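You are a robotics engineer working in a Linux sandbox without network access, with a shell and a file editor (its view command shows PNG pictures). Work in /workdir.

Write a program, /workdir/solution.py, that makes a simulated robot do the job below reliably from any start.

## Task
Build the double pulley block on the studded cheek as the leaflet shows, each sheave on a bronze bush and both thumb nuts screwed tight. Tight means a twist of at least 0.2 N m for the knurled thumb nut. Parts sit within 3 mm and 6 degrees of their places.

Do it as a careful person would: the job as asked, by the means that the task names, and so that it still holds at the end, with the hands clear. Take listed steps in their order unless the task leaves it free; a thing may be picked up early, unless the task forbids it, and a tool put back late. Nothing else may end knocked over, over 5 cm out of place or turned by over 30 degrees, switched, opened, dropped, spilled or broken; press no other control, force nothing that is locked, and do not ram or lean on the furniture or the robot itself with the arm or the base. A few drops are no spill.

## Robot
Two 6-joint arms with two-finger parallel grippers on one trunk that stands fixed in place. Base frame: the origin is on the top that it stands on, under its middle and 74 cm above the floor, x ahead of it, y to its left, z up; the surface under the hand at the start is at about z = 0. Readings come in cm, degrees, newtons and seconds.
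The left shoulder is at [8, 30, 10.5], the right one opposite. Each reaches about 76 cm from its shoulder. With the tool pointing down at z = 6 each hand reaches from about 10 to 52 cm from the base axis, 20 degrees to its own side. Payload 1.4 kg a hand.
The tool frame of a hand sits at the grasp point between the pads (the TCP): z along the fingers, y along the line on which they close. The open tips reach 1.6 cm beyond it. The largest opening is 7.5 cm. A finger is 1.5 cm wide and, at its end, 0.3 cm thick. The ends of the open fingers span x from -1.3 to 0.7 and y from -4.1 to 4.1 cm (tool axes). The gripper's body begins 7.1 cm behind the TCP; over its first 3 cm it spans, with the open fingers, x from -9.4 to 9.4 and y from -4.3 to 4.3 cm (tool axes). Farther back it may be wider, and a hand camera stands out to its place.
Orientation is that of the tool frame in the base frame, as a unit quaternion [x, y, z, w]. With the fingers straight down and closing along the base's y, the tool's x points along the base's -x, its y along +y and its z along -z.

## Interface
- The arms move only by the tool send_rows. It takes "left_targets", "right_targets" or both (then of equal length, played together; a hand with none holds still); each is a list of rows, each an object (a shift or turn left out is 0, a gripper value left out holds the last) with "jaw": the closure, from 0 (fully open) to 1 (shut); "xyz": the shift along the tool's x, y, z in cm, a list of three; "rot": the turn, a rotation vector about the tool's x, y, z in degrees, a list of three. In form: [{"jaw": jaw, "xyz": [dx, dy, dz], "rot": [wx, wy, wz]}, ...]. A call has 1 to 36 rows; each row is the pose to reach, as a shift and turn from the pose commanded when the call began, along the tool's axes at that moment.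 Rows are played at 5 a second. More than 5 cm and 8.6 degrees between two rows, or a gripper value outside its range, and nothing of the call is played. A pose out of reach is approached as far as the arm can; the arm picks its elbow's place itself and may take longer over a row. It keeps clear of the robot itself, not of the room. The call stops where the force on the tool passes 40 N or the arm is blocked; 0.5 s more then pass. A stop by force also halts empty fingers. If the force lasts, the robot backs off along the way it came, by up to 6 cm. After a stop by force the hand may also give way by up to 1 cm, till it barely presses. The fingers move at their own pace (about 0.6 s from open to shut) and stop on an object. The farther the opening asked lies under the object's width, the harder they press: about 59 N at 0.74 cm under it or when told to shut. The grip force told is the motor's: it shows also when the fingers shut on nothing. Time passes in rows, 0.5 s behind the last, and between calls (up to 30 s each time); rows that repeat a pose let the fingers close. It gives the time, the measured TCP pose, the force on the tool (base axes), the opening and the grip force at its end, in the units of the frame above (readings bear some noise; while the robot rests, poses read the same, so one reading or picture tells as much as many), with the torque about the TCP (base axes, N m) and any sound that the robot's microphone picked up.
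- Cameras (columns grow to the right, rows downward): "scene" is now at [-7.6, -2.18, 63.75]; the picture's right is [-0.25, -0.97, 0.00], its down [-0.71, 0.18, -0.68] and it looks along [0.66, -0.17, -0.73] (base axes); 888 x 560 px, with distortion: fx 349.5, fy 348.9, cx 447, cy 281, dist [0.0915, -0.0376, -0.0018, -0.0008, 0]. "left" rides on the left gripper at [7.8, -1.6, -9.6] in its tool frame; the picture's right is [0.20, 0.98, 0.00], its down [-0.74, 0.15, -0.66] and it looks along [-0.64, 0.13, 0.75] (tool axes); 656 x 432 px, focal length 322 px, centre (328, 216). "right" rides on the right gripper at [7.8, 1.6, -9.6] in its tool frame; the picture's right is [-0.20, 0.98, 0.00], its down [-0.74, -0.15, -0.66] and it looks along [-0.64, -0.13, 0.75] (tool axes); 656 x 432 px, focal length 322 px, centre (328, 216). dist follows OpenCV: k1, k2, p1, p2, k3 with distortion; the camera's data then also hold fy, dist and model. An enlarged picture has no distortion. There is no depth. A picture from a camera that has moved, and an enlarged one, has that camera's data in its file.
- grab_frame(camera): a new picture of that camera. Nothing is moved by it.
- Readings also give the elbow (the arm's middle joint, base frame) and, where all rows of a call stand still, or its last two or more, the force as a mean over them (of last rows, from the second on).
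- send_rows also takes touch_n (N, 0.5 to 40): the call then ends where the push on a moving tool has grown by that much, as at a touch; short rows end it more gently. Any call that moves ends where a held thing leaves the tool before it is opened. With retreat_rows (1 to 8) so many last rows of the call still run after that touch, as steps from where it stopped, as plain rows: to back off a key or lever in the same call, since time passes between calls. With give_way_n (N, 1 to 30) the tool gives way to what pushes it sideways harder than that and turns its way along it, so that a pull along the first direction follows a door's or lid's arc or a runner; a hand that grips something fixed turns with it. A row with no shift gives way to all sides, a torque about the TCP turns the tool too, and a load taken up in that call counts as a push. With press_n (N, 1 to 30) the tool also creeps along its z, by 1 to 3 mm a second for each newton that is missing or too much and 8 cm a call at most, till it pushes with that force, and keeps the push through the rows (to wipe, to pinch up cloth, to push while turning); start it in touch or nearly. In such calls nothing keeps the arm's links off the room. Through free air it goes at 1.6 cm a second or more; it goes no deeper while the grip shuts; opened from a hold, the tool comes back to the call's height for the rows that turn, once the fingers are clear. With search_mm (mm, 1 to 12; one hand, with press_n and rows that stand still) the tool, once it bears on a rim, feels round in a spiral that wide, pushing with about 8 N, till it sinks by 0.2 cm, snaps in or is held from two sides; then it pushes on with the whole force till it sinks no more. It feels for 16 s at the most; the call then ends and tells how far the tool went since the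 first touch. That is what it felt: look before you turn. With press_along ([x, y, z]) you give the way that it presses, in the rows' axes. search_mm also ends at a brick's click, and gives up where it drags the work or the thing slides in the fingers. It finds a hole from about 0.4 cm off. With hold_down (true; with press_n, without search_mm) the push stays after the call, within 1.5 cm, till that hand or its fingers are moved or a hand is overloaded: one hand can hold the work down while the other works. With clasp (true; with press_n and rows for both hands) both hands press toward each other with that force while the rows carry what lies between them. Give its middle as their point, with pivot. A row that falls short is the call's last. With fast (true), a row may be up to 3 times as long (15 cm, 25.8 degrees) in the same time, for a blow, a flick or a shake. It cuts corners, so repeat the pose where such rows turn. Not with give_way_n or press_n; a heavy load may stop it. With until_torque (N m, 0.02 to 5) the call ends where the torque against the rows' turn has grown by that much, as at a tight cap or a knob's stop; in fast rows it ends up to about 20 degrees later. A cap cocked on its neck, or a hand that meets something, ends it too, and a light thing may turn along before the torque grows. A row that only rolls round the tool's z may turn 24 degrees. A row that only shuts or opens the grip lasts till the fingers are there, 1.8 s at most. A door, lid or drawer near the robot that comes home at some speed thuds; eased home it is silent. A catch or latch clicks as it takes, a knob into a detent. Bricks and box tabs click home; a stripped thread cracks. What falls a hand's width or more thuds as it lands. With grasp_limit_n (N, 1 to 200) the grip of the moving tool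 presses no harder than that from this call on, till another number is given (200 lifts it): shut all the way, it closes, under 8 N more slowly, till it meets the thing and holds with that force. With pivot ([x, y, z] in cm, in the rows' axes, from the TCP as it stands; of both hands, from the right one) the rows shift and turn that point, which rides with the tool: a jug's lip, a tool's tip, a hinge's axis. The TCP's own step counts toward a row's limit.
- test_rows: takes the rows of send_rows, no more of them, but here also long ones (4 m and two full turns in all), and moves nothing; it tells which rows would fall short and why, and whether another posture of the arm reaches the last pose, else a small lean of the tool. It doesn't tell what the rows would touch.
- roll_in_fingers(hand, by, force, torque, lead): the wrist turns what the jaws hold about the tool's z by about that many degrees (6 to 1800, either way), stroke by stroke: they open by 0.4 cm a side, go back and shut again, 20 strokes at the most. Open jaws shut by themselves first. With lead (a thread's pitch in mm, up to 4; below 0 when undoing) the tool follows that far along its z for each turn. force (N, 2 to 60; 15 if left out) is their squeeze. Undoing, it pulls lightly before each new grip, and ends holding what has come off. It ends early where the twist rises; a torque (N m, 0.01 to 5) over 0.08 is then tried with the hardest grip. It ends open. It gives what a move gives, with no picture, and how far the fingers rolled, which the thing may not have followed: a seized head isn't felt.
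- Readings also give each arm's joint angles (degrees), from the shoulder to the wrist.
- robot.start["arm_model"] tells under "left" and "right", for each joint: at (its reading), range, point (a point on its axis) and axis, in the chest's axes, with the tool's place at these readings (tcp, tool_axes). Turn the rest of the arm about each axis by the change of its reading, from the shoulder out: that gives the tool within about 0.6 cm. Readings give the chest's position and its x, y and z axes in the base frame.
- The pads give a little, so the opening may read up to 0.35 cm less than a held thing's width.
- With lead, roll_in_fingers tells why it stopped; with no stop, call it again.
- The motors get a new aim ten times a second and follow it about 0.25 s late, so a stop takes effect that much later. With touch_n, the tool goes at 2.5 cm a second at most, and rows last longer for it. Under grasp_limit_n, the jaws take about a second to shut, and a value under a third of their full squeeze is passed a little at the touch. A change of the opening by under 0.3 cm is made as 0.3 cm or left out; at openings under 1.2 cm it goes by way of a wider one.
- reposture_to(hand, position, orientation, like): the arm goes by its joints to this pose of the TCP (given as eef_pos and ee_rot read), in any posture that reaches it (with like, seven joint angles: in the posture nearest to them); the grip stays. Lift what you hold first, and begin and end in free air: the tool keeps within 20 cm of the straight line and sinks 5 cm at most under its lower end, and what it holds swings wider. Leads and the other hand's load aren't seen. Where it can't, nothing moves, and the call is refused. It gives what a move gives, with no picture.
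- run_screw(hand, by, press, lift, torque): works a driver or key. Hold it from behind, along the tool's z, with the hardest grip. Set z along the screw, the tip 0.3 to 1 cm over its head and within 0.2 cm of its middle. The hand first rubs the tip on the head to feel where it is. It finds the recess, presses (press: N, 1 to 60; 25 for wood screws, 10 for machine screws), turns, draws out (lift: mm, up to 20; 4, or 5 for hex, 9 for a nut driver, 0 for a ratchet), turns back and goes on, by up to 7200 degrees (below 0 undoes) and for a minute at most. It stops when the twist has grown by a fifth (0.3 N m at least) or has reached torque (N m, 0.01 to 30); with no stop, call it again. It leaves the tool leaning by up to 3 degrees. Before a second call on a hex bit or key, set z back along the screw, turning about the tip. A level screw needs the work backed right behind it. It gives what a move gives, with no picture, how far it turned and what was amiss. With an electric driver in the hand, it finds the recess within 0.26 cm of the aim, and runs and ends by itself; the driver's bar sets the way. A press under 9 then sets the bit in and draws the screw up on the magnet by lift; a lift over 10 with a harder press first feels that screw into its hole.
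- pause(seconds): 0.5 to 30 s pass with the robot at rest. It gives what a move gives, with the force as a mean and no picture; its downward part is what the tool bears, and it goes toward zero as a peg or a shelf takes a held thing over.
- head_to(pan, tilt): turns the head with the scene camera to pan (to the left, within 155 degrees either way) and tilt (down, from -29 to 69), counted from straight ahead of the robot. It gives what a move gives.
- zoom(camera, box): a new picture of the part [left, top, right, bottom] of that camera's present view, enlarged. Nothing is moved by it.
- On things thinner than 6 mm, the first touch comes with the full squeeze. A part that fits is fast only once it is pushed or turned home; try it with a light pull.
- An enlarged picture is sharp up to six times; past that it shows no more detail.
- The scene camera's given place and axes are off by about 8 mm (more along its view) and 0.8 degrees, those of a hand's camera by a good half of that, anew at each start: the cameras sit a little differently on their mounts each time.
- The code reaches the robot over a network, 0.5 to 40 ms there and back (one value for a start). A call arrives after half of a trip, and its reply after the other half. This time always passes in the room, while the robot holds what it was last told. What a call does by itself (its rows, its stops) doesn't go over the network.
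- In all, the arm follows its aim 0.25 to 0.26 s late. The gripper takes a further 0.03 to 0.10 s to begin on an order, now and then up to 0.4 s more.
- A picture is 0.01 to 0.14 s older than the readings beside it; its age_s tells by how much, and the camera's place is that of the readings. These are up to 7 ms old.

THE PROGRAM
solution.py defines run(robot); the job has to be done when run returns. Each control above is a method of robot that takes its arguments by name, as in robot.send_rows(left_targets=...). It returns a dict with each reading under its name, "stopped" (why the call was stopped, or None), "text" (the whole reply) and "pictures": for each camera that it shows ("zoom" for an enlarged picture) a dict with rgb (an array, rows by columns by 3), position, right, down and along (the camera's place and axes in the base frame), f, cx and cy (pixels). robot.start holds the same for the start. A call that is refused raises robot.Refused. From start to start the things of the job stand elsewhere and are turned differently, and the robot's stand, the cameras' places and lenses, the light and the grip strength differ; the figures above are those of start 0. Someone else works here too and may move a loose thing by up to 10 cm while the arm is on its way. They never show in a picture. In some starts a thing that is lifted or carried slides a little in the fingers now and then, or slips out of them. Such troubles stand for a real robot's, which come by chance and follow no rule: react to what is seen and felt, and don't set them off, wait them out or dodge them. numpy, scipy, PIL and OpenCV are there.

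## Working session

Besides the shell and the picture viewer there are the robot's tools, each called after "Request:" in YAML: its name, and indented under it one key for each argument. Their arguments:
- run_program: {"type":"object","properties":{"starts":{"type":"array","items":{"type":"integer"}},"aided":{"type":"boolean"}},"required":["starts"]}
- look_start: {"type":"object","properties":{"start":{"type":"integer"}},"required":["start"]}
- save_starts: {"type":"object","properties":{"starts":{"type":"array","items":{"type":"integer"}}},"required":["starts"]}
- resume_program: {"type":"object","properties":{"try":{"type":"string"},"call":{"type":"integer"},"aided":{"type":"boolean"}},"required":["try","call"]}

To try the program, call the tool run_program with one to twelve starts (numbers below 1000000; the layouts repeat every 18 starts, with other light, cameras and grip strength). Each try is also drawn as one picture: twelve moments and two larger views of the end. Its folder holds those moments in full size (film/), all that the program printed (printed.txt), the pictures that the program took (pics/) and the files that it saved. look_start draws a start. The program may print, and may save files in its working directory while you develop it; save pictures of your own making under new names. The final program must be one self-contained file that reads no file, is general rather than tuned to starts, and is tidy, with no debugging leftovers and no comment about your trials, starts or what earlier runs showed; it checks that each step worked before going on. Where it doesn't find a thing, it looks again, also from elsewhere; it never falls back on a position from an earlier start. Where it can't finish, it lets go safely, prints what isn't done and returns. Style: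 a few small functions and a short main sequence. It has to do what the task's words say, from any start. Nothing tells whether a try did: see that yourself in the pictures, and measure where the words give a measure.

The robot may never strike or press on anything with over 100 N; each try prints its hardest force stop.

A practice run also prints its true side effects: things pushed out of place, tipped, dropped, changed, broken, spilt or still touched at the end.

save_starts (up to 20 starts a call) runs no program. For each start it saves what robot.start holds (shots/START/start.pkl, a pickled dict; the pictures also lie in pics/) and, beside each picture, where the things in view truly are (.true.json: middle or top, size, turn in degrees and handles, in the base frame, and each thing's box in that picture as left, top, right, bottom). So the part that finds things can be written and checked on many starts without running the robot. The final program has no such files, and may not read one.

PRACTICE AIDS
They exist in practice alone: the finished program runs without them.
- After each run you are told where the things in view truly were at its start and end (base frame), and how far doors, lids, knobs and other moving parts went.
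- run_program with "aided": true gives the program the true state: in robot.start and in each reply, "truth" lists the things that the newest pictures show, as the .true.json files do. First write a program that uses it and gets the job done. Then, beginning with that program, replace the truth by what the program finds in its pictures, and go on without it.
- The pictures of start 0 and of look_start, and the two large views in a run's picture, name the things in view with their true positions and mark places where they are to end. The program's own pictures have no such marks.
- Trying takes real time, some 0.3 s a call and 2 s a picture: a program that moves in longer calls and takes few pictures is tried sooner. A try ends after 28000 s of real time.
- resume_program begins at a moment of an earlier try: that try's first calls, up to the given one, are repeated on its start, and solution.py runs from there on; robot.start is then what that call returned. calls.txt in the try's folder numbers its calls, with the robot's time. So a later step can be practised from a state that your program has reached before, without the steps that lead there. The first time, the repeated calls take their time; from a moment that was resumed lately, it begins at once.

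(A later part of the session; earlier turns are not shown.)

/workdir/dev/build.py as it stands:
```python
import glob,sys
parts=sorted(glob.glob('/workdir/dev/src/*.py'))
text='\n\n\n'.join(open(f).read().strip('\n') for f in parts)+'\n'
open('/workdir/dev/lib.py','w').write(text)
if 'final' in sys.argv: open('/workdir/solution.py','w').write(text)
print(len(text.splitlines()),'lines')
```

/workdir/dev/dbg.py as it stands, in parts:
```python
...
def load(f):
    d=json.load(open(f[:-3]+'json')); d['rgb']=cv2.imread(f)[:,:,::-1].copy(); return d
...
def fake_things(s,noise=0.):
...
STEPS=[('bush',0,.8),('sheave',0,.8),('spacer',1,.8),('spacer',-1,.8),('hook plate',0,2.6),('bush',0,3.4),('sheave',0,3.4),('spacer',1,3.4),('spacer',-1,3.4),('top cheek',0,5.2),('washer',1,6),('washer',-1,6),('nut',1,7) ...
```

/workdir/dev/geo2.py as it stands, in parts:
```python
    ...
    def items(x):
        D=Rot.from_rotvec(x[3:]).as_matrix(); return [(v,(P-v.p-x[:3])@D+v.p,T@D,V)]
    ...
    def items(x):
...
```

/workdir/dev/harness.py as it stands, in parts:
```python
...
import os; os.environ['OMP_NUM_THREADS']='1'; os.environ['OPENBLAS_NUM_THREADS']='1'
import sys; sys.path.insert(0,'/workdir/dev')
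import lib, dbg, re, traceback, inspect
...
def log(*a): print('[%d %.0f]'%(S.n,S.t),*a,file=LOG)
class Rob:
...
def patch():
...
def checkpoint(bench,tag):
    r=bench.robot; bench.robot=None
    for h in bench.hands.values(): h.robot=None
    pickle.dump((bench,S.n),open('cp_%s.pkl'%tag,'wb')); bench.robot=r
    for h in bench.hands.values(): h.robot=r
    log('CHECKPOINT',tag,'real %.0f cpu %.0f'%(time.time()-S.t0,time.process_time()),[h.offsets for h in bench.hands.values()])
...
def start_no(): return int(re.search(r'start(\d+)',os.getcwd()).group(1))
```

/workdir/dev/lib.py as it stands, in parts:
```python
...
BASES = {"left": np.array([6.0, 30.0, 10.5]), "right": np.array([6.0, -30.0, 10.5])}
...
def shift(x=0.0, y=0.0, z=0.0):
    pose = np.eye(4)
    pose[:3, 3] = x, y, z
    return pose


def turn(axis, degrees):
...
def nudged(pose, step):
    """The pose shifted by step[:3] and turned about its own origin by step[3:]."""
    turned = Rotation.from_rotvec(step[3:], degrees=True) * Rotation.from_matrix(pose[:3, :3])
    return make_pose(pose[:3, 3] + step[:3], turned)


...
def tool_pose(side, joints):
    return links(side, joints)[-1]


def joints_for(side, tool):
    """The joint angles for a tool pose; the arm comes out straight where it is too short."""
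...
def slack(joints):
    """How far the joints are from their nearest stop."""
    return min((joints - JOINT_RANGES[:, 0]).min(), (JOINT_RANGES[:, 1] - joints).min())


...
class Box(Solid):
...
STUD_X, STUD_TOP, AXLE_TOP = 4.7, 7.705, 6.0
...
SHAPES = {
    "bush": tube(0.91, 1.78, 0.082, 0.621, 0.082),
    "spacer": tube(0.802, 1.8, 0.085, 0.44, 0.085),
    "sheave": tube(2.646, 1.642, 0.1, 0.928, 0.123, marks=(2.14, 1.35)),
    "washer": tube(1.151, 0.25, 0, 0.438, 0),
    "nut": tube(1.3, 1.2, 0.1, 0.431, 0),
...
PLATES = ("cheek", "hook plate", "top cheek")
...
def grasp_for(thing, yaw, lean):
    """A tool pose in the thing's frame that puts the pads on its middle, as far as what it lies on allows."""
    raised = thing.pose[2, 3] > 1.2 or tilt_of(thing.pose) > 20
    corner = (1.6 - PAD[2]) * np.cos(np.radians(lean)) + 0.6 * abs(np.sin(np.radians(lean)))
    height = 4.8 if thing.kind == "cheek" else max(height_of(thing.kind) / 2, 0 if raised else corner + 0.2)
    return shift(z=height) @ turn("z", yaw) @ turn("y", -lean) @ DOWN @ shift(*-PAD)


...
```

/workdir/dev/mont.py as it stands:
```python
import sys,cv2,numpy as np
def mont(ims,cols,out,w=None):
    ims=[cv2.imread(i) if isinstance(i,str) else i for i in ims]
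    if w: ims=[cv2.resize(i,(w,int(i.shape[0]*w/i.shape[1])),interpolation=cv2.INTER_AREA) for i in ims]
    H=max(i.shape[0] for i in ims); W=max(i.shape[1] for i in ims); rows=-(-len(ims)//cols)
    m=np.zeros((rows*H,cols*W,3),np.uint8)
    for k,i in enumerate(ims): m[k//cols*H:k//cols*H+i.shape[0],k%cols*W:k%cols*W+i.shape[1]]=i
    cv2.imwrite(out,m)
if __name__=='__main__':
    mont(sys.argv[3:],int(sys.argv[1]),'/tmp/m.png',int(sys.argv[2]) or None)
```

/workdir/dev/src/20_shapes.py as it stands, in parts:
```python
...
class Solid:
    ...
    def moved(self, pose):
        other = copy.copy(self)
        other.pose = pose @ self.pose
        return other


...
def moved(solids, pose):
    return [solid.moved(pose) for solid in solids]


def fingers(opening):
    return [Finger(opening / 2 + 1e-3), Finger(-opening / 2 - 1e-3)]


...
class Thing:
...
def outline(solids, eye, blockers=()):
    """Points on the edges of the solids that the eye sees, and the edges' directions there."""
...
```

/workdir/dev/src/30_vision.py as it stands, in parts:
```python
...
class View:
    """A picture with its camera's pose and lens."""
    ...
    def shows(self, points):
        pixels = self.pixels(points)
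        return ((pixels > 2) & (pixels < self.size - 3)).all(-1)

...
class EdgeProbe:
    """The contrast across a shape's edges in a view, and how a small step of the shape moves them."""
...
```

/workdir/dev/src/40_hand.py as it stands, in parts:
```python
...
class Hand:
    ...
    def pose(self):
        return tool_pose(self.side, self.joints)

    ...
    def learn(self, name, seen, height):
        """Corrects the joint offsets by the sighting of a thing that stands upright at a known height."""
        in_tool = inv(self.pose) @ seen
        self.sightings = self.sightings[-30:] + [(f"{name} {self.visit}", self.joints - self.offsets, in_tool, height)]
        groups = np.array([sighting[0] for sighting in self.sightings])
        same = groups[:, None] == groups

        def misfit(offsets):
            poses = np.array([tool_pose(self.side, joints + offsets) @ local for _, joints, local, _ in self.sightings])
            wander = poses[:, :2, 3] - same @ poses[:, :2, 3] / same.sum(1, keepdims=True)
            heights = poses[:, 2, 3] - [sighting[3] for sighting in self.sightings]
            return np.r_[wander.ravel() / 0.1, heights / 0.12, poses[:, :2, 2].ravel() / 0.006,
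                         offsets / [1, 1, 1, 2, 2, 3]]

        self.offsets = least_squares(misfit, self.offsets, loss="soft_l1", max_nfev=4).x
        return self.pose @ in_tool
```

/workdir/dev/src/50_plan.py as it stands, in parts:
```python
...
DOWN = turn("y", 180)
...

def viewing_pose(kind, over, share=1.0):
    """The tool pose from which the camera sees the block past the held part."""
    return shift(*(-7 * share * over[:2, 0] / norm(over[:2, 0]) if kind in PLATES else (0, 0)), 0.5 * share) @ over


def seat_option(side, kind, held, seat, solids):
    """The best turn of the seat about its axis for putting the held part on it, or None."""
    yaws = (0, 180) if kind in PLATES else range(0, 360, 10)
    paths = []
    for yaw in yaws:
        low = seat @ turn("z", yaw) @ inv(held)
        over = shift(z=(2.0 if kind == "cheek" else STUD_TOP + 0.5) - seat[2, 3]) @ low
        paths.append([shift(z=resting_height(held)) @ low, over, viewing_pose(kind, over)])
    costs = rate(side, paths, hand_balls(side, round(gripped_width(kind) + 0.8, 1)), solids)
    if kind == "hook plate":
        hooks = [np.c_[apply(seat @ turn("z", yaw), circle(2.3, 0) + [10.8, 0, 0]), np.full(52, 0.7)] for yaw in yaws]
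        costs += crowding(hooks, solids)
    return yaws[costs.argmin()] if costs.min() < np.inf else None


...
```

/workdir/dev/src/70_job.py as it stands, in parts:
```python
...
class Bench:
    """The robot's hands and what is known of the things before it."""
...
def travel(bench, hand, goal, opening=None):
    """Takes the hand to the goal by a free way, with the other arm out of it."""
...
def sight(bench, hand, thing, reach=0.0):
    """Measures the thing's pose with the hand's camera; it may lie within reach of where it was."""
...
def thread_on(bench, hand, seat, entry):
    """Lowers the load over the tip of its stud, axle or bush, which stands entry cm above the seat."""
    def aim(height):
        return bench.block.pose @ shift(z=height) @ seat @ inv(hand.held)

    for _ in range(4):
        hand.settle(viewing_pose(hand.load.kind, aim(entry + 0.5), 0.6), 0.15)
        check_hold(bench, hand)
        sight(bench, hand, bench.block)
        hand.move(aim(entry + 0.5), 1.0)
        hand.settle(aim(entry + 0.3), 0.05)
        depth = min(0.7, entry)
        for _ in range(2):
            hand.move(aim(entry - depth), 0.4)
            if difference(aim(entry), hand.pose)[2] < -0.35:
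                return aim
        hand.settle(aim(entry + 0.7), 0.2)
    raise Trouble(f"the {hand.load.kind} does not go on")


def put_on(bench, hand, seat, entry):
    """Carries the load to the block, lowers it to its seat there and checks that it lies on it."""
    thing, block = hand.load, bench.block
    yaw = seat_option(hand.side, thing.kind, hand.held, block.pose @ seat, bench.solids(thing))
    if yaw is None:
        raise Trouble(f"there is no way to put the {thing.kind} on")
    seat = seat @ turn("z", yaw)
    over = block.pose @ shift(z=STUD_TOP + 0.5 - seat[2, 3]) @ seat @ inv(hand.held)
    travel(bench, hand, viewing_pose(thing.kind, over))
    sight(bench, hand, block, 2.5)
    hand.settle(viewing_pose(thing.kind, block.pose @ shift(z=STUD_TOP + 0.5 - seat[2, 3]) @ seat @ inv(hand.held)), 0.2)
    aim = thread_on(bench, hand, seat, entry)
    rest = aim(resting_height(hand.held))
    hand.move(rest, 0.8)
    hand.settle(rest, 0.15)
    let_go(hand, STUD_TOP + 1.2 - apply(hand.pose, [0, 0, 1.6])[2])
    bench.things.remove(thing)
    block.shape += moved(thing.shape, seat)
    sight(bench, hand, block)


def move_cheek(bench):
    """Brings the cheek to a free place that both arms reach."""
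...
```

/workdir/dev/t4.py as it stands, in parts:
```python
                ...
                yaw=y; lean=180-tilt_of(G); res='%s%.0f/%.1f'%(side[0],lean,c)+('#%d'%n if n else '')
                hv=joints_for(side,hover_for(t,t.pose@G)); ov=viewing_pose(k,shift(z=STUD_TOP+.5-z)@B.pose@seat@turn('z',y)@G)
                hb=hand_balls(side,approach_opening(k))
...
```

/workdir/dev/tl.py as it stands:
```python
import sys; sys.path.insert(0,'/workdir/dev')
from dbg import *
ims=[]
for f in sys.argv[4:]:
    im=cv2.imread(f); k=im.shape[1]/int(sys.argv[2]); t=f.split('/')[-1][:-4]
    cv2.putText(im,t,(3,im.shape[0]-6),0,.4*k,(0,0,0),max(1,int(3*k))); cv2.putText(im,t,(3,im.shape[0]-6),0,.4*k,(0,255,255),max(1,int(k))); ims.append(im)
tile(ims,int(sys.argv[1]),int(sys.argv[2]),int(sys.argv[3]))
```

```bash
cd /workdir; grep -v '   mv' runs/012_start0/log.txt | cut -c1-150 | head -75; sed -n '/STEP 4/,/STEP 5/p' runs/012_start0/log.txt | grep '   mv' | cut -c1-170;  python3 dev/tl.py 4 440 290 $(ls runs/012_start0/d*.jpg | tail -32 | awk 'NR%2==0')
```

```text
[0 0] CHECKPOINT cheek real 1 cpu 1 [array([0., 0., 0., 0., 0., 0.]), array([0., 0., 0., 0., 0., 0.])]
[0 0] STEP 0 bush [19.98 -7.08  0.  ]
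[3 12]  see r bush q0.78 [ 0.07  0.11 -0.01  0.01 -0.   -0.  ] z-0.01 tilt0.0 true[-0.15 -0.03]
[5 13]  see r bush q0.83 [-0.05 -0.    0.03 -0.02  0.    0.02] z0.03 tilt0.0 true[-0.1  -0.03]
[11 19]  hold q0.74 [-0.07 -0.01 -0.22 -0.48  0.17  0.  ] op 1.69
[14 23]  see r cheek q0.80 [ 0.2   0.06  0.05  0.07  0.23 -1.75] z0.05 tilt0.2 true[-0.28  0.02]
[16 24]  hold q0.74 [ 0.   -0.01 -0.01  0.66  0.07 -0.  ] op 1.69
[17 24]  see r cheek q0.79 [ 0.07  0.12 -0.    0.05 -0.14 -0.11] z0.04 tilt0.2 true[-0.35 -0.09]
[26 34]  see r cheek q0.75 [-0.11  0.07  0.04 -0.05  0.01  0.17] z0.08 tilt0.1 true[-0.23 -0.16]
[26 34] CHECKPOINT 0 real 29 cpu 6 [array([0., 0., 0., 0., 0., 0.]), array([ 0.  ,  0.37, -0.52,  0.18, -0.11, -0.19])]
[26 34] STEP 1 sheave [ 38.65 -13.77   0.  ]
[29 40]  see r sheave q0.79 [-0.   -0.14 -0.15 -0.33  0.31  0.07] z-0.15 tilt0.5 true[-0.14  0.11]
[31 41]  see r sheave q0.79 [-0.02  0.07  0.1  -0.03 -0.23  0.1 ] z-0.05 tilt0.4 true[-0.13  0.04]
[41 50]  hold q0.78 [-0.12 -0.02  0.    0.06 -0.12  0.  ] op 5.11
[43 56]  see r cheek q0.71 [-0.05  0.03  0.05 -0.09 -0.12  0.32] z0.12 tilt0.0 true[-0.18 -0.19]
[48 59]  hold q0.69 [ 0.01  0.    0.   -0.04  0.2  -0.  ] op 5.11
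[49 59]  see r cheek q0.73 [ 0.11 -0.01 -0.07  0.21  0.19 -0.45] z0.06 tilt0.3 true[-0.29 -0.17]
[61 71]  see r cheek q0.72 [-0.04 -0.03  0.01 -0.19 -0.1   0.21] z0.07 tilt0.1 true[-0.25 -0.14]
[61 71] CHECKPOINT 1 real 61 cpu 10 [array([0., 0., 0., 0., 0., 0.]), array([ 0.  ,  0.34, -0.49,  0.08, -0.11, -0.08])]
[61 71] STEP 2 spacer [36.34 -7.11  0.  ]
[64 77]  see r spacer q0.68 [ 0.04  0.22 -0.03 -0.27 -0.01  0.03] z-0.03 tilt0.3 true[-0.18 -0.11]
[68 80]  see r spacer q0.81 [-0.09  0.1   0.03  0.17  0.02  0.28] z0.00 tilt0.1 true[-0.09 -0.21]
[75 86]  hold q0.75 [-0.12 -0.    0.01 -0.15 -0.22  0.  ] op 1.48
[77 92]  see r cheek q0.74 [-0.19 -0.4   0.07 -0.01 -0.03  0.23] z0.14 tilt0.0 true[-0.06  0.26]
[80 94]  hold q0.76 [-0.01 -0.    0.01 -0.02 -0.03  0.  ] op 1.48
[81 94]  see r cheek q0.74 [ 0.02 -0.03 -0.05 -0.1   0.01  0.09] z0.09 tilt0.1 true[-0.08  0.29]
[92 106]  see r cheek q0.70 [-0.01 -0.06 -0.01 -0.2  -0.09  0.33] z0.08 tilt0.3 true[-0.06  0.35]
[92 106] CHECKPOINT 2 real 92 cpu 14 [array([0., 0., 0., 0., 0., 0.]), array([-0.  ,  0.05, -0.01, -0.15, -0.04,  0.39])]
[92 106] STEP 3 spacer [25.78  9.81  0.  ]
[95 119]  see l spacer q0.71 [-0.78 -0.25  0.05  0.04  0.04 -0.01] z0.05 tilt0.1 true[0.6  0.14]
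[97 123]  see l spacer q0.75 [ 0.2   0.1  -0.04 -0.25  0.11 -0.23] z0.02 tilt0.3 true[0.4  0.04]
[99 124]  see l spacer q0.81 [-0.01 -0.02 -0.    0.21 -0.25  0.19] z0.02 tilt0.1 true[0.4  0.06]
[107 131]  hold q0.71 [ 0.16 -0.    0.06 -0.08 -0.01  0.  ] op 1.44
[109 135]  see l cheek q0.74 [-0.11  0.09 -0.06  0.22 -0.    4.84] z0.02 tilt0.1 true[0.05 0.26]
[111 137]  hold q0.71 [-0.01  0.    0.01 -0.06 -0.03 -0.  ] op 1.44
[112 137]  see l cheek q0.74 [ 0.04  0.16 -0.02  0.06 -0.06 -0.7 ] z-0.00 tilt0.1 true[0.  0.1]
[120 146]  see l cheek q0.72 [-0.04  0.02 -0.    0.09  0.04  0.17] z-0.00 tilt0.1 true[0.14 0.09]
[120 146] CHECKPOINT 3 real 126 cpu 21 [array([-0.  ,  0.35,  0.22,  1.26,  0.55, -0.76]), array([-0.  ,  0.05, -0.01, -0.15, -0.04,  0.39])]
[120 146] STEP 4 hook plate [ 31.1  -34.57   1.8 ]
[123 156]  see r hook plate q0.77 [ 0.57 -0.36 -0.12 -0.28 -0.67  1.37] z1.68 tilt0.7 true[-0.17  0.4 ]
[127 159]  see r hook plate q0.78 [-0.13  0.    0.04 -0.16  0.47  2.55] z1.73 tilt0.5 true[-0.04  0.39]
[133 164]  hold q0.68 [ 0.01 -0.02  0.05  0.3  -0.46  0.49] op 5.83
[135 169]  see r cheek q0.63 [ 0.39  0.14  0.07 -1.3   1.86 -1.79] z0.06 tilt2.1 true[-0.25 -0.05]
[139 172]  hold q0.64 [-0.01 -0.01  0.05  0.54 -0.24 -0.14] op 5.83
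[140 172]  see r cheek q0.74 [ 0.01  0.15 -0.01  1.93 -1.91 -0.94] z0.05 tilt0.8 true[-0.26 -0.2 ]
[150 183]  see r cheek q0.67 [ 0.07 -0.22  0.03 -0.43  0.44  0.77] z0.08 tilt0.4 true[-0.33  0.03]
[150 183] CHECKPOINT 4 real 157 cpu 24 [array([-0.  ,  0.35,  0.22,  1.26,  0.55, -0.76]), array([-0.  ,  0.44, -0.57,  0.05, -0.06,  2.94])]
[150 183] STEP 5 bush [51.87  4.7   0.  ]
[153 196]  see l bush q0.75 [-0.49  0.7  -0.19  0.44  0.12 -1.58] z-0.19 tilt0.5 true[ 0.32 -0.3 ]
[155 200]  see l bush q0.74 [-0.14  0.13 -0.01 -0.09  0.13 -0.79] z-0.20 tilt0.4 true[ 0.46 -0.43]
[157 201]  see l bush q0.84 [ 0.04  0.14  0.08  0.02 -0.19 -0.16] z-0.12 tilt0.4 true[ 0.42 -0.57]
[167 209]  hold q0.85 [ 0.19  0.    0.01 -0.11 -0.11 -0.02] op 1.69
[169 214]  see l cheek q0.66 [-0.93  0.45 -0.1  -0.65 -0.15 -0.89] z-0.02 tilt0.4 true[ 0.6  -0.42]
[173 217]  hold q0.85 [ 0.    0.   -0.   -0.05  0.04 -0.01] op 1.69
[174 217]  see l cheek q0.68 [ 0.06  0.1  -0.02  0.1   0.04 -0.07] z-0.04 tilt0.3 true[ 0.53 -0.52]
[186 228]  see l cheek q0.66 [ 0.01  0.01  0.01  0.14  0.01 -0.28] z-0.03 tilt0.2 true[ 0.52 -0.53]
[186 228] CHECKPOINT 5 real 196 cpu 30 [array([ 0.  , -0.28,  0.92,  1.09,  0.54, -3.89]), array([-0.  ,  0.44, -0.57,  0.05, -0.06,  2.94])]
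[186 228] STEP 6 sheave [41.74 30.03  0.  ]
[189 237]  see l sheave q0.80 [-0.28  0.19 -0.18  0.8   0.19 -0.  ] z-0.18 tilt0.8 true[ 0.73 -0.62]
[192 239]  see l sheave q0.83 [-0.1  -0.18  0.04  0.04  0.15  0.12] z-0.14 tilt0.9 true[ 0.83 -0.43]
[200 247]  hold q0.80 [ 0.03 -0.01  0.08  0.06 -0.05 -0.  ] op 5.11
[202 253]  see l cheek q0.75 [ 0.01 -0.27  0.32 -0.53 -0.02  0.34] z0.29 tilt0.6 true[ 0.51 -0.27]
[206 256]  hold q0.78 [ 0.   -0.   -0.01 -0.02  0.16 -0.  ] op 5.11
[207 256]  see l cheek q0.71 [ 0.02 -0.   -0.07  0.12 -0.1  -0.26] z0.22 tilt0.5 true[ 0.49 -0.27]
[218 266]  see l cheek q0.68 [ 0.09  0.07 -0.01 -0.06 -0.11 -0.13] z0.21 tilt0.6 true[ 0.4  -0.34]
[218 266] CHECKPOINT 6 real 226 cpu 35 [array([-0.02, -0.22,  0.87,  1.08,  0.56, -3.79]), array([-0.  ,  0.44, -0.57,  0.05, -0.06,  2.94])]
[218 266] STEP 7 spacer [41.37  3.62  0.  ]
[221 273]  see l spacer q0.78 [ 0.18 -0.04 -0.12 -0.05 -0.02  0.05] z-0.12 tilt0.1 true[ 0.55 -0.57]
[224 275]  see l spacer q0.84 [-0.03 -0.03  0.06  0.24  0.04 -0.02] z-0.06 tilt0.2 true[ 0.58 -0.54]
[232 282]  hold q0.85 [ 0.15  0.    0.03 -0.05 -0.13 -0.01] op 1.44
[235 292]  see l cheek q0.69 [-0.24 -0.09  0.05 -0.25 -0.07 -1.45] z0.26 tilt0.8 true[ 0.64 -0.25]
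[237 295]  hold q0.81 [-0.    0.    0.   -0.07 -0.07 -0.01] op 1.44
[238 295]  see l cheek q0.69 [-0.06 -0.01 -0.05 -0.23  0.45 -0.54] z0.22 tilt1.1 true[ 0.7  -0.23]
[247 304]  see l cheek q0.66 [ 0.06  0.12 -0.    0.76 -0.61 -0.31] z0.21 tilt0.3 true[ 0.64 -0.35]
[247 304] CHECKPOINT 7 real 261 cpu 40 [array([ 0.  , -0.65,  1.54,  1.05,  0.49, -5.68]), array([-0.  ,  0.44, -0.57,  0.05, -0.06,  2.94])]
[121 151]    mv l 21 [17.67 29.96 11.93] miss [ 0.05 -0.04  0.4   0.28 -0.35  0.35] F [1.7, -1.9, 1.1] Mz 0.04 op 2.41 drive
[122 156]    mv r 20 [ 31.02 -34.15   5.84] miss [-0.08 -0.05  0.15  0.34 -0.33 -0.09] F [1.0, 0.4, 1.5] Mz 0.03 op 7.06 drive
[124 157]    mv r 1 [ 31.39 -34.39   5.59] miss [-0.22  0.04 -0.1  -0.03  0.07 -0.18] F [-1.9, -0.3, 1.8] Mz 0.02 op 7.06 settle
[125 158]    mv r 1 [ 31.47 -34.37   5.59] miss [-0.14  0.06 -0.1  -0.03  0.24 -0.03] F [-1.9, 0.2, -0.2] Mz 0.03 op 7.06 settle
[126 159]    mv r 1 [ 31.63 -34.42   5.69] miss [ 0.02  0.01  0.   -0.03  0.07 -0.18] F [-3.8, 0.1, -1.2] Mz -0.01 op 7.06 settle
[128 160]    mv r 3 [ 31.55 -34.59   3.61] miss [ 0.03  0.11  0.15 -0.04 -0.11 -0.14] F [-0.1, -0.4, 1.7] Mz -0.01 op 7.06 pick
[129 161]    mv r 1 [ 31.51 -34.64   3.13] miss [-0.01  0.06 -0.03 -0.04  0.06  0.02] F [0.2, 0.3, 1.5] Mz -0.03 op 7.06 settle
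[130 162]    mv r 2 [ 31.47 -34.63   3.1 ] miss [-0.04  0.01 -0.03  0.08 -0.08  0.01] F [0.0, -0.3, 1.9] Mz 0.0 op 5.83 pick
[131 163]    mv r 3 [ 31.03 -34.58   3.64] miss [-0.49  0.12 -0.92  0.46  1.35  0.03] F [-0.9, 2.2, -4.4] Mz 0.0 op 5.83 pick
[132 164]    mv r 2 [ 31.33 -34.56   5.66] miss [-0.17 -0.14 -0.03 -0.12  0.63 -0.02] F [-0.7, -1.7, -8.0] Mz 0.05 op 5.83 settle
[134 169]    mv r 19 [35.73  0.04  9.82] miss [-0.05  0.01 -0.34 -1.6  -0.56 -0.1 ] F [-4.6, -3.1, -5.4] Mz -0.01 op 5.83 drive
[136 171]    mv r 1 [36.47  0.27 10.23] miss [-0.02  0.08  0.   -0.03 -0.51  0.21] F [-5.7, -4.6, -6.8] Mz -0.07 op 5.83 settle
[137 172]    mv r 2 [34.04 -0.04  9.73] miss [ 0.35 -0.22 -0.3  -0.48  0.3   0.42] F [9.2, 8.2, 0.0] Mz 0.04 op 5.83 settle
[138 172]    mv r 1 [33.7   0.1   9.98] miss [ 0.01 -0.08 -0.05 -0.23  0.29 -0.26] F [3.0, 2.8, -0.1] Mz -0.03 op 5.83 settle
[141 174]    mv r 5 [29.14 -0.22  9.92] miss [-0.03 -0.21  0.15 -0.21 -0.    0.29] F [3.8, 4.1, -3.1] Mz 0.04 op 5.83 thread_on
[142 175]    mv r 1 [29.06  0.01  9.67] miss [-0.11  0.01  0.1   0.04 -0.11 -0.16] F [-1.0, 0.2, -4.2] Mz 0.03 op 5.83 settle
[143 176]    mv r 1 [29.16  0.08  9.68] miss [-0.01  0.08  0.11  0.39 -0.12 -0.26] F [-0.6, -0.6, -4.1] Mz -0.03 op 5.83 settle
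[144 177]    mv r 1 [29.12 -0.06  9.51] miss [-0.05 -0.06 -0.06 -0.08  0.11  0.06] F [-1.4, -0.8, -4.6] Mz -0.03 op 5.83 settle
[145 177]    mv r 1 [29.18  0.03  9.52] miss [ 0.01  0.03 -0.05 -0.2   0.    0.17] F [-5.3, -6.3, -6.4] Mz 0.02 op 5.83 settle
[146 178]    mv r 3 [29.21  0.04  8.62] miss [ 0.04  0.03  0.05 -0.08  0.   -0.05] F [1.4, 1.1, -3.0] Mz -0.03 op 5.83 thread_on
[147 180]    mv r 6 [29.28  0.04  4.74] miss [ 0.1  -0.02  0.2   0.27 -0.24 -0.16] F [0.3, 0.6, -2.6] Mz -0.01 op 5.83 put_on
[148 181]    mv r 2 [29.32  0.1   4.74] miss [ 0.04  0.06 -0.    0.11 -0.12  0.12] F [-0.2, 0.9, -1.3] Mz -0.01 op 6.62 let_go
[149 183]    mv r 4 [29.49  0.15 10.69] miss [ 0.16  0.04  0.19  0.57 -0.46 -0.21] F [3.0, 4.9, 0.3] Mz -0.07 op 6.62 let_go
```

View /tmp/m.png

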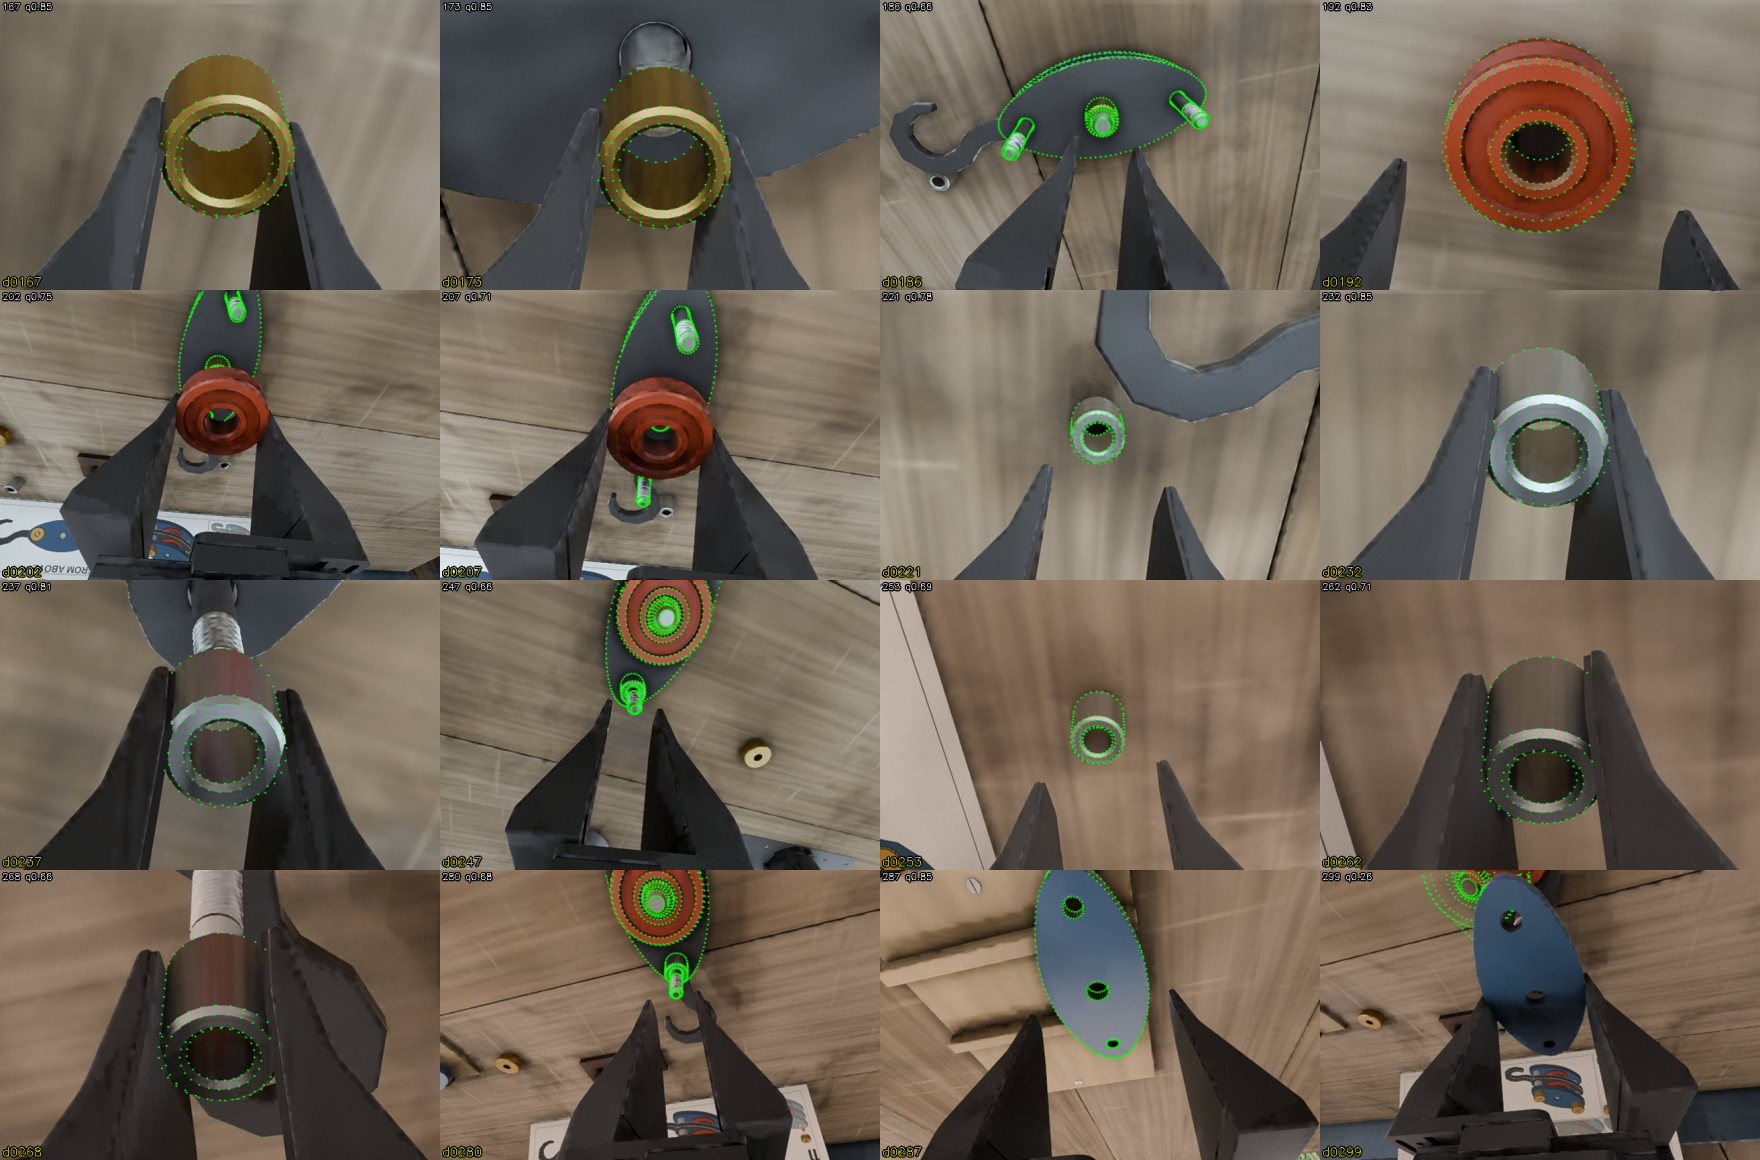

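```bash
cd /workdir; cat > dev/t5.py <<'E'
from dbg import *
B,_=pickle.load(open('runs/012_start0/cp_8.pkl','rb')); h=B.hands['right']
def block(n):
    sh=list(SHAPES['cheek'])
    for k,x,z in STEPS[:n]: sh+=moved(SHAPES[k],shift(x*STUD_X,0,z))
    return sh
for n,kind in((4,'hook plate'),(9,'top cheek')):
  sh=block(n); G=grasp_for(Thing(kind,shift(z=1.8)),0,0)
  print(kind,'rows dx, cols dy: sd of stud tips (mm) / n points')
  print('    ',' '.join('%9d'%d for d in (-8,-6,-5,-4,-3,3,4,5,6,8)))
  for dx in(-3,0,2,4,6):
    row=[]
    for dy in (-8,-6,-5,-4,-3,3,4,5,6,8):
        tool=shift(z=STUD_TOP+.7)@G@shift(dx,dy); v=View(h.lens,tool@h.mount)
        bl=moved(fingers(5.87)+moved(SHAPES[kind],inv(G))+[Box([-10,-4.5,-9],[.6,4.5,-6.3])],tool)
        P,D=outline(sh,v.eye,bl)
        if len(P)<10 or v.shows(P).sum()<10: row.append('        -'); continue
        pr=EdgeProbe(v,P,D,np.zeros(3)); C=inv(pr.slopes.T@pr.slopes+np.diag([1,1,1,.01,.01,.01]))*4
        sd=[]
        for x in(-4.7,4.7):
            p=np.array([x,0,7.7]); J=np.c_[np.eye(3),np.radians(np.cross(np.eye(3),p).T)][:2]; sd.append(np.sqrt(np.trace(J@C@J.T)))
        row.append('%5.2f/%3d'%(10*max(sd),len(pr.pixels)))
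    print('%4d'%dx,' '.join(row))
E
python3 dev/t5.py; cat > dev/t6.py <<'E'
from dbg import *
import glob
from scipy.optimize import least_squares
def gather(run,side):
    S={}
    for f in glob.glob(run+'/cp_*.pkl'):
        for s in pickle.load(open(f,'rb'))[0].hands[side].sightings: S[tuple(s[1].round(3))]=s
    return list(S.values())
def model(side,S,pri,verbose=True):
    g=np.array([s[0] for s in S]); same=g[:,None]==g; n=same.sum(1,keepdims=True)
    def res(x):
        X=nudged(np.eye(4),x[6:12]); P=np.array([tool_pose(side,s[1]+x[:6])@X@s[2] for s in S])
        w=(P[:,:2,3]-same@P[:,:2,3]/n)*np.sqrt(n/np.maximum(n-1,1))
        return w,P[:,2,3]-[s[3] for s in S],P[:,:2,2]
    def f(x):
        w,z,t=res(x); return np.r_[w.ravel()/.07,z/.1,t.ravel()/.005,x/pri]
    r=least_squares(f,np.zeros(12),loss='soft_l1'); w,z,t=res(r.x)
    print(side,len(S),r.x,'xy %.3f z %.3f tilt %.2f'%(w.std(),z.std(),np.degrees(t.std())),'sd J6 %.2f'%np.sqrt(inv(r.jac.T@r.jac)[5,5]))
    return r.x,w,z,t
if __name__=='__main__':
  for side in BASES:
    S=gather('runs/012_start0',side)
    model(side,S,np.r_[1,1,1,2,2,3,[1e-4]*6]); x,w,z,t=model(side,S,np.r_[1,1,1,2,2,3,[.2]*3,[.5]*3])
E
python3 dev/t6.py
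```

```text
hook plate rows dx, cols dy: sd of stud tips (mm) / n points
            -8        -6        -5        -4        -3         3         4         5         6         8
  -3  0.34/587  0.31/628  0.31/618  0.32/511  0.38/385  1.31/132  0.93/254  0.45/391  0.31/573  0.27/780
   0  0.25/736  0.20/760  0.23/638  0.27/545  0.26/439  0.40/214  0.28/369  0.35/457  0.36/561  0.28/792
   2  0.22/888  0.24/768  0.27/652  0.32/545  0.23/510  0.47/106  0.31/276  0.33/400  0.43/476  0.39/648
   4  0.27/854  0.33/644  0.40/542  0.35/497  0.29/372  6.38/ 72  0.83/179  0.42/322  0.41/442  0.49/582
   6  0.37/703  0.48/536  0.52/456  0.39/401  0.52/327  4.46/ 75  1.52/129  0.85/241  0.46/415  0.63/449
top cheek rows dx, cols dy: sd of stud tips (mm) / n points
            -8        -6        -5        -4        -3         3         4         5         6         8
  -3  0.29/633  0.27/636  0.28/612  0.33/472  0.46/343  1.06/192  0.69/308  0.37/483  0.29/653  0.27/835
   0  0.23/793  0.19/760  0.22/624  0.25/540  0.24/436  0.36/265  0.25/453  0.31/533  0.29/632  0.23/819
   2  0.20/915  0.22/735  0.24/650  0.25/560  0.20/493  0.37/182  0.26/364  0.26/514  0.33/555  0.34/668
   4  0.24/828  0.29/665  0.32/557  0.28/486  0.25/411  1.99/ 98  0.54/297  0.32/460  0.33/464  0.44/579
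   6  0.33/703  0.38/553  0.42/443  0.32/425  0.44/363  1.70/167  1.04/267  0.63/376  0.38/481  0.54/435
left 22 [ 0.01 -0.68  1.57  1.05  0.5  -5.68  0.    0.    0.   -0.   -0.    0.  ] xy 0.051 z 0.149 tilt 0.34 sd J6 0.73
left 22 [ 0.01 -0.6   1.49  1.09  0.37 -6.41  0.35  0.1   0.03 -0.09 -0.19  0.03] xy 0.046 z 0.135 tilt 0.34 sd J6 1.12
right 26 [ 0.01  0.17 -0.22 -0.04 -0.08  2.14  0.   -0.   -0.    0.   -0.   -0.  ] xy 0.040 z 0.090 tilt 0.45 sd J6 1.72
right 26 [-0.    0.23 -0.04 -0.18  0.09  1.69  0.01 -0.08 -0.11  0.23 -0.22 -0.01] xy 0.037 z 0.085 tilt 0.41 sd J6 1.57
```

```bash
cd /workdir; python3 - <<'E'
s=open('/workdir/dev/src/50_plan.py').read()
a=s.index('def viewing_pose'); b=s.index('def seat_option')
s=s[:a]+'''def viewing_pose(side, kind, over):
    """The tool pose from which the camera sees the block past the held part."""
    return shift(z=0.4) @ over @ shift(y=(4 if side == "left" else -4) if kind in PLATES else 0)


'''+s[b:]
s=s.replace("viewing_pose(kind, over)])","viewing_pose(side, kind, over)])")
open('/workdir/dev/src/50_plan.py','w').write(s)
s=open('/workdir/dev/src/70_job.py').read()
s=s.replace("viewing_pose(hand.load.kind, aim(entry + 0.5), 0.6)","viewing_pose(hand.side, hand.load.kind, aim(entry + 0.4))").replace("viewing_pose(thing.kind,","viewing_pose(hand.side, thing.kind,")
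open('/workdir/dev/src/70_job.py','w').write(s)
s=open('/workdir/dev/t4.py').read().replace("viewing_pose(k,","viewing_pose(side,k,"); open('/workdir/dev/t4.py','w').write(s)
s=open('/workdir/dev/src/40_hand.py').read().replace("self.sightings[-30:]","self.sightings[-60:]"); open('/workdir/dev/src/40_hand.py','w').write(s)
E
python3 dev/build.py; cat > solution.py <<'E'
import sys; sys.path.insert(0,'/workdir/dev')
from harness import *
def run(robot):
    patch(); robot=Rob(robot); B=lib.Bench(robot); B.things=fake_things(start_no(),.6)
    lib.move_cheek(B); checkpoint(B,'cheek')
    for side,h in B.hands.items():
        c=B.block.pose[:3,3]; d=c-BASES[side]; sw=np.degrees(np.arctan2(d[1],d[0])); h.visit+=1
        for roll,lean,dx,dy,z in ((0,0,0,0,11),(0,0,0,-6,11),(0,0,0,6,11),(0,0,0,-6,11),(70,0,2,0,11),(0,0,2,0,11),(-70,0,2,0,11),(0,0,2,0,11),(0,20,3,0,12),(0,0,5,0,11),(0,0,-3,0,11),(-60,20,2,3,12),(60,20,2,-3,12)):
            T=shift(c[0],c[1],z)@turn('z',sw+roll)@turn('y',-lean)@DOWN@shift(dx,dy)
            if slack(joints_for(side,T))<1: log('skip'); continue
            try:
                lib.travel(B,h,T,7); lib.sight(B,h,B.block,1.5); log(h.offsets)
            except Trouble as e: log(e)
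    checkpoint(B,'dance')
E
```

```text
879 lines
```

Request:
run_program:
  starts: [0,7,12]
  aided: true

```text
start 0: the program ran to its end; ended at 102 s after 51 calls; force stops 0; side effects: none; picture: runs/013_start0/film.png
truly, at the start (base frame, cm): studded cheek middle [29.1, -0.1, 3.9], turned 178.0 degrees; hook plate middle [31.5, -37.9, 2.2], turned -90.0 degrees; top cheek middle [40.7, -35.3, 2.2], turned -90.0 degrees; bronze bush middle [19.9, -7.0, 0.9], turned 19.0 degrees; rope sheave middle [38.5, -13.8, 0.8], turned -9.0 degrees; steel spacer middle [51.5, -24.3, 0.9], turned -141.0 degrees; steel spacer middle [25.6, 9.7, 0.9], turned 48.0 degrees; bronze bush middle [51.7, 5.1, 0.9], turned 147.0 degrees; rope sheave middle [42.2, 29.6, 0.8], turned -131.0 degrees; steel spacer middle [42.1, 3.0, 0.9], turned -108.0 degrees; steel spacer middle [36.2, -7.0, 0.9], turned 90.0 degrees; thick washer middle [46.5, -7.0, 2.3], turned -90.0 degrees; thick washer middle [47.1, -10.9, 0.9], turned -89.0 degrees; knurled thumb nut middle [20.9, -14.1, 0.6], turned -69.0 degrees; knurled thumb nut middle [42.5, -23.1, 0.6], turned 21.0 degrees; pulley leaflet middle [65.8, -8.9, 13.3], turned -90.0 degrees
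truly, at the end (base frame, cm): studded cheek middle [29.1, -0.1, 3.9], turned 178.0 degrees; hook plate middle [31.5, -37.9, 2.2], turned -90.0 degrees; top cheek middle [40.7, -35.3, 2.2], turned -90.0 degrees; bronze bush middle [19.9, -7.0, 0.9], turned 19.0 degrees; rope sheave middle [38.5, -13.8, 0.8], turned -9.0 degrees; steel spacer middle [51.5, -24.3, 0.9], turned -141.0 degrees; steel spacer middle [25.6, 9.7, 0.9], turned 48.0 degrees; bronze bush middle [51.7, 5.1, 0.9], turned 147.0 degrees; rope sheave middle [42.2, 29.6, 0.8], turned -131.0 degrees; steel spacer middle [42.1, 3.0, 0.9], turned -108.0 degrees; steel spacer middle [36.2, -7.0, 0.9], turned 90.0 degrees; thick washer middle [46.5, -7.0, 2.3], turned -90.0 degrees; thick washer middle [47.1, -10.9, 0.9], turned -89.0 degrees; knurled thumb nut middle [20.9, -14.1, 0.6], turned -69.0 degrees; knurled thumb nut middle [42.5, -23.1, 0.6], turned 21.0 degrees; pulley leaflet middle [65.8, -8.9, 13.3], turned -90.0 degrees

start 7: the program ran to its end; ended at 138 s after 76 calls; force stops 0; side effects: none; picture: runs/013_start7/film.png
truly, at the start (base frame, cm): studded cheek middle [44.6, -39.0, 3.9], turned -63.0 degrees; hook plate middle [56.2, -32.8, 2.2], turned -45.0 degrees; top cheek middle [60.8, -24.5, 2.2], turned -45.0 degrees; bronze bush middle [60.9, -15.3, 0.9], turned -79.0 degrees; rope sheave middle [37.1, -9.4, 0.8], turned -88.0 degrees; steel spacer middle [38.0, 9.0, 0.9], turned 34.0 degrees; steel spacer middle [27.3, -10.2, 0.9], turned 90.0 degrees; bronze bush middle [35.0, -16.3, 0.9], turned -28.0 degrees; rope sheave middle [26.1, -1.2, 0.8], turned -29.0 degrees; steel spacer middle [17.1, 15.0, 0.9], turned -155.0 degrees; steel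 spacer middle [21.7, 15.5, 0.9], turned -42.0 degrees; thick washer middle [44.9, -0.4, 2.3], turned -45.0 degrees; thick washer middle [48.5, -3.3, 1.6], turned -39.0 degrees; knurled thumb nut middle [23.3, -21.3, 0.6], turned 93.0 degrees; knurled thumb nut middle [44.4, -14.3, 0.6], turned -137.0 degrees; pulley leaflet middle [56.7, 15.0, 13.3], turned -44.0 degrees
truly, at the end (base frame, cm): studded cheek middle [18.5, 2.6, 3.9], turned 90.0 degrees; rope sheave middle [37.1, -9.4, 0.8], turned -88.0 degrees; steel spacer middle [38.0, 9.0, 0.9], turned 34.0 degrees; steel spacer middle [27.3, -10.2, 0.9], turned 90.0 degrees; bronze bush middle [35.0, -16.3, 0.9], turned -28.0 degrees; rope sheave middle [26.1, -1.2, 0.8], turned -29.0 degrees; steel spacer middle [17.1, 15.0, 0.9], turned -155.0 degrees; steel spacer middle [21.7, 15.5, 0.9], turned -42.0 degrees; thick washer middle [44.9, -0.4, 2.3], turned -45.0 degrees; thick washer middle [48.5, -3.3, 1.6], turned -39.0 degrees; knurled thumb nut middle [23.3, -21.3, 0.6], turned 93.0 degrees; knurled thumb nut middle [44.4, -14.3, 0.6], turned -137.0 degrees; pulley leaflet middle [56.7, 15.0, 13.3], turned -44.0 degrees

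start 12: the program ran to its end; ended at 128 s after 72 calls; force stops 0; side effects: none; picture: runs/013_start12/film.png
truly, at the start (base frame, cm): studded cheek middle [27.3, 5.2, 3.9], turned -105.0 degrees; hook plate middle [26.5, -32.9, 2.2], turned -90.0 degrees; top cheek middle [35.7, -30.3, 2.2], turned -90.0 degrees; bronze bush middle [15.4, 1.0, 0.9], turned 27.0 degrees; rope sheave middle [15.0, 23.5, 0.8], turned -111.0 degrees; steel spacer middle [28.9, -13.8, 0.9], turned -135.0 degrees; steel spacer middle [38.6, 10.5, 0.9], turned -12.0 degrees; bronze bush middle [45.1, 12.0, 0.9], turned 137.0 degrees; rope sheave middle [31.1, 31.8, 0.8], turned 172.0 degrees; steel spacer middle [26.1, -8.1, 0.9], turned 87.0 degrees; steel spacer middle [45.9, -12.8, 0.9], turned -34.0 degrees; thick washer middle [41.5, -2.0, 2.3], turned -90.0 degrees; thick washer middle [41.5, -8.0, 2.3], turned -90.0 degrees; knurled thumb nut middle [18.4, -12.5, 0.6], turned 111.0 degrees; knurled thumb nut middle [13.7, -11.2, 0.6], turned -177.0 degrees; pulley leaflet middle [60.2, -9.8, 13.3], turned -90.0 degrees
truly, at the end (base frame, cm): studded cheek middle [27.3, 3.0, 3.9], turned -32.0 degrees; hook plate middle [26.5, -32.9, 2.2], turned -90.0 degrees; top cheek middle [35.7, -30.3, 2.2], turned -90.0 degrees; bronze bush middle [15.4, 1.0, 0.9], turned 27.0 degrees; rope sheave middle [15.0, 23.5, 0.8], turned -111.0 degrees; steel spacer middle [28.9, -13.8, 0.9], turned -135.0 degrees; steel spacer middle [38.6, 10.5, 0.9], turned -12.0 degrees; bronze bush middle [45.1, 12.0, 0.9], turned 137.0 degrees; rope sheave middle [31.1, 31.8, 0.8], turned 172.0 degrees; steel spacer middle [26.1, -8.1, 0.9], turned 87.0 degrees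; steel spacer middle [45.9, -12.8, 0.9], turned -34.0 degrees; thick washer middle [41.5, -2.0, 2.3], turned -90.0 degrees; thick washer middle [41.5, -8.0, 2.3], turned -90.0 degrees; knurled thumb nut middle [18.4, -12.5, 0.6], turned 111.0 degrees; knurled thumb nut middle [13.7, -11.2, 0.6], turned -177.0 degrees; pulley leaflet middle [60.2, -9.8, 13.3], turned -90.0 degrees
```

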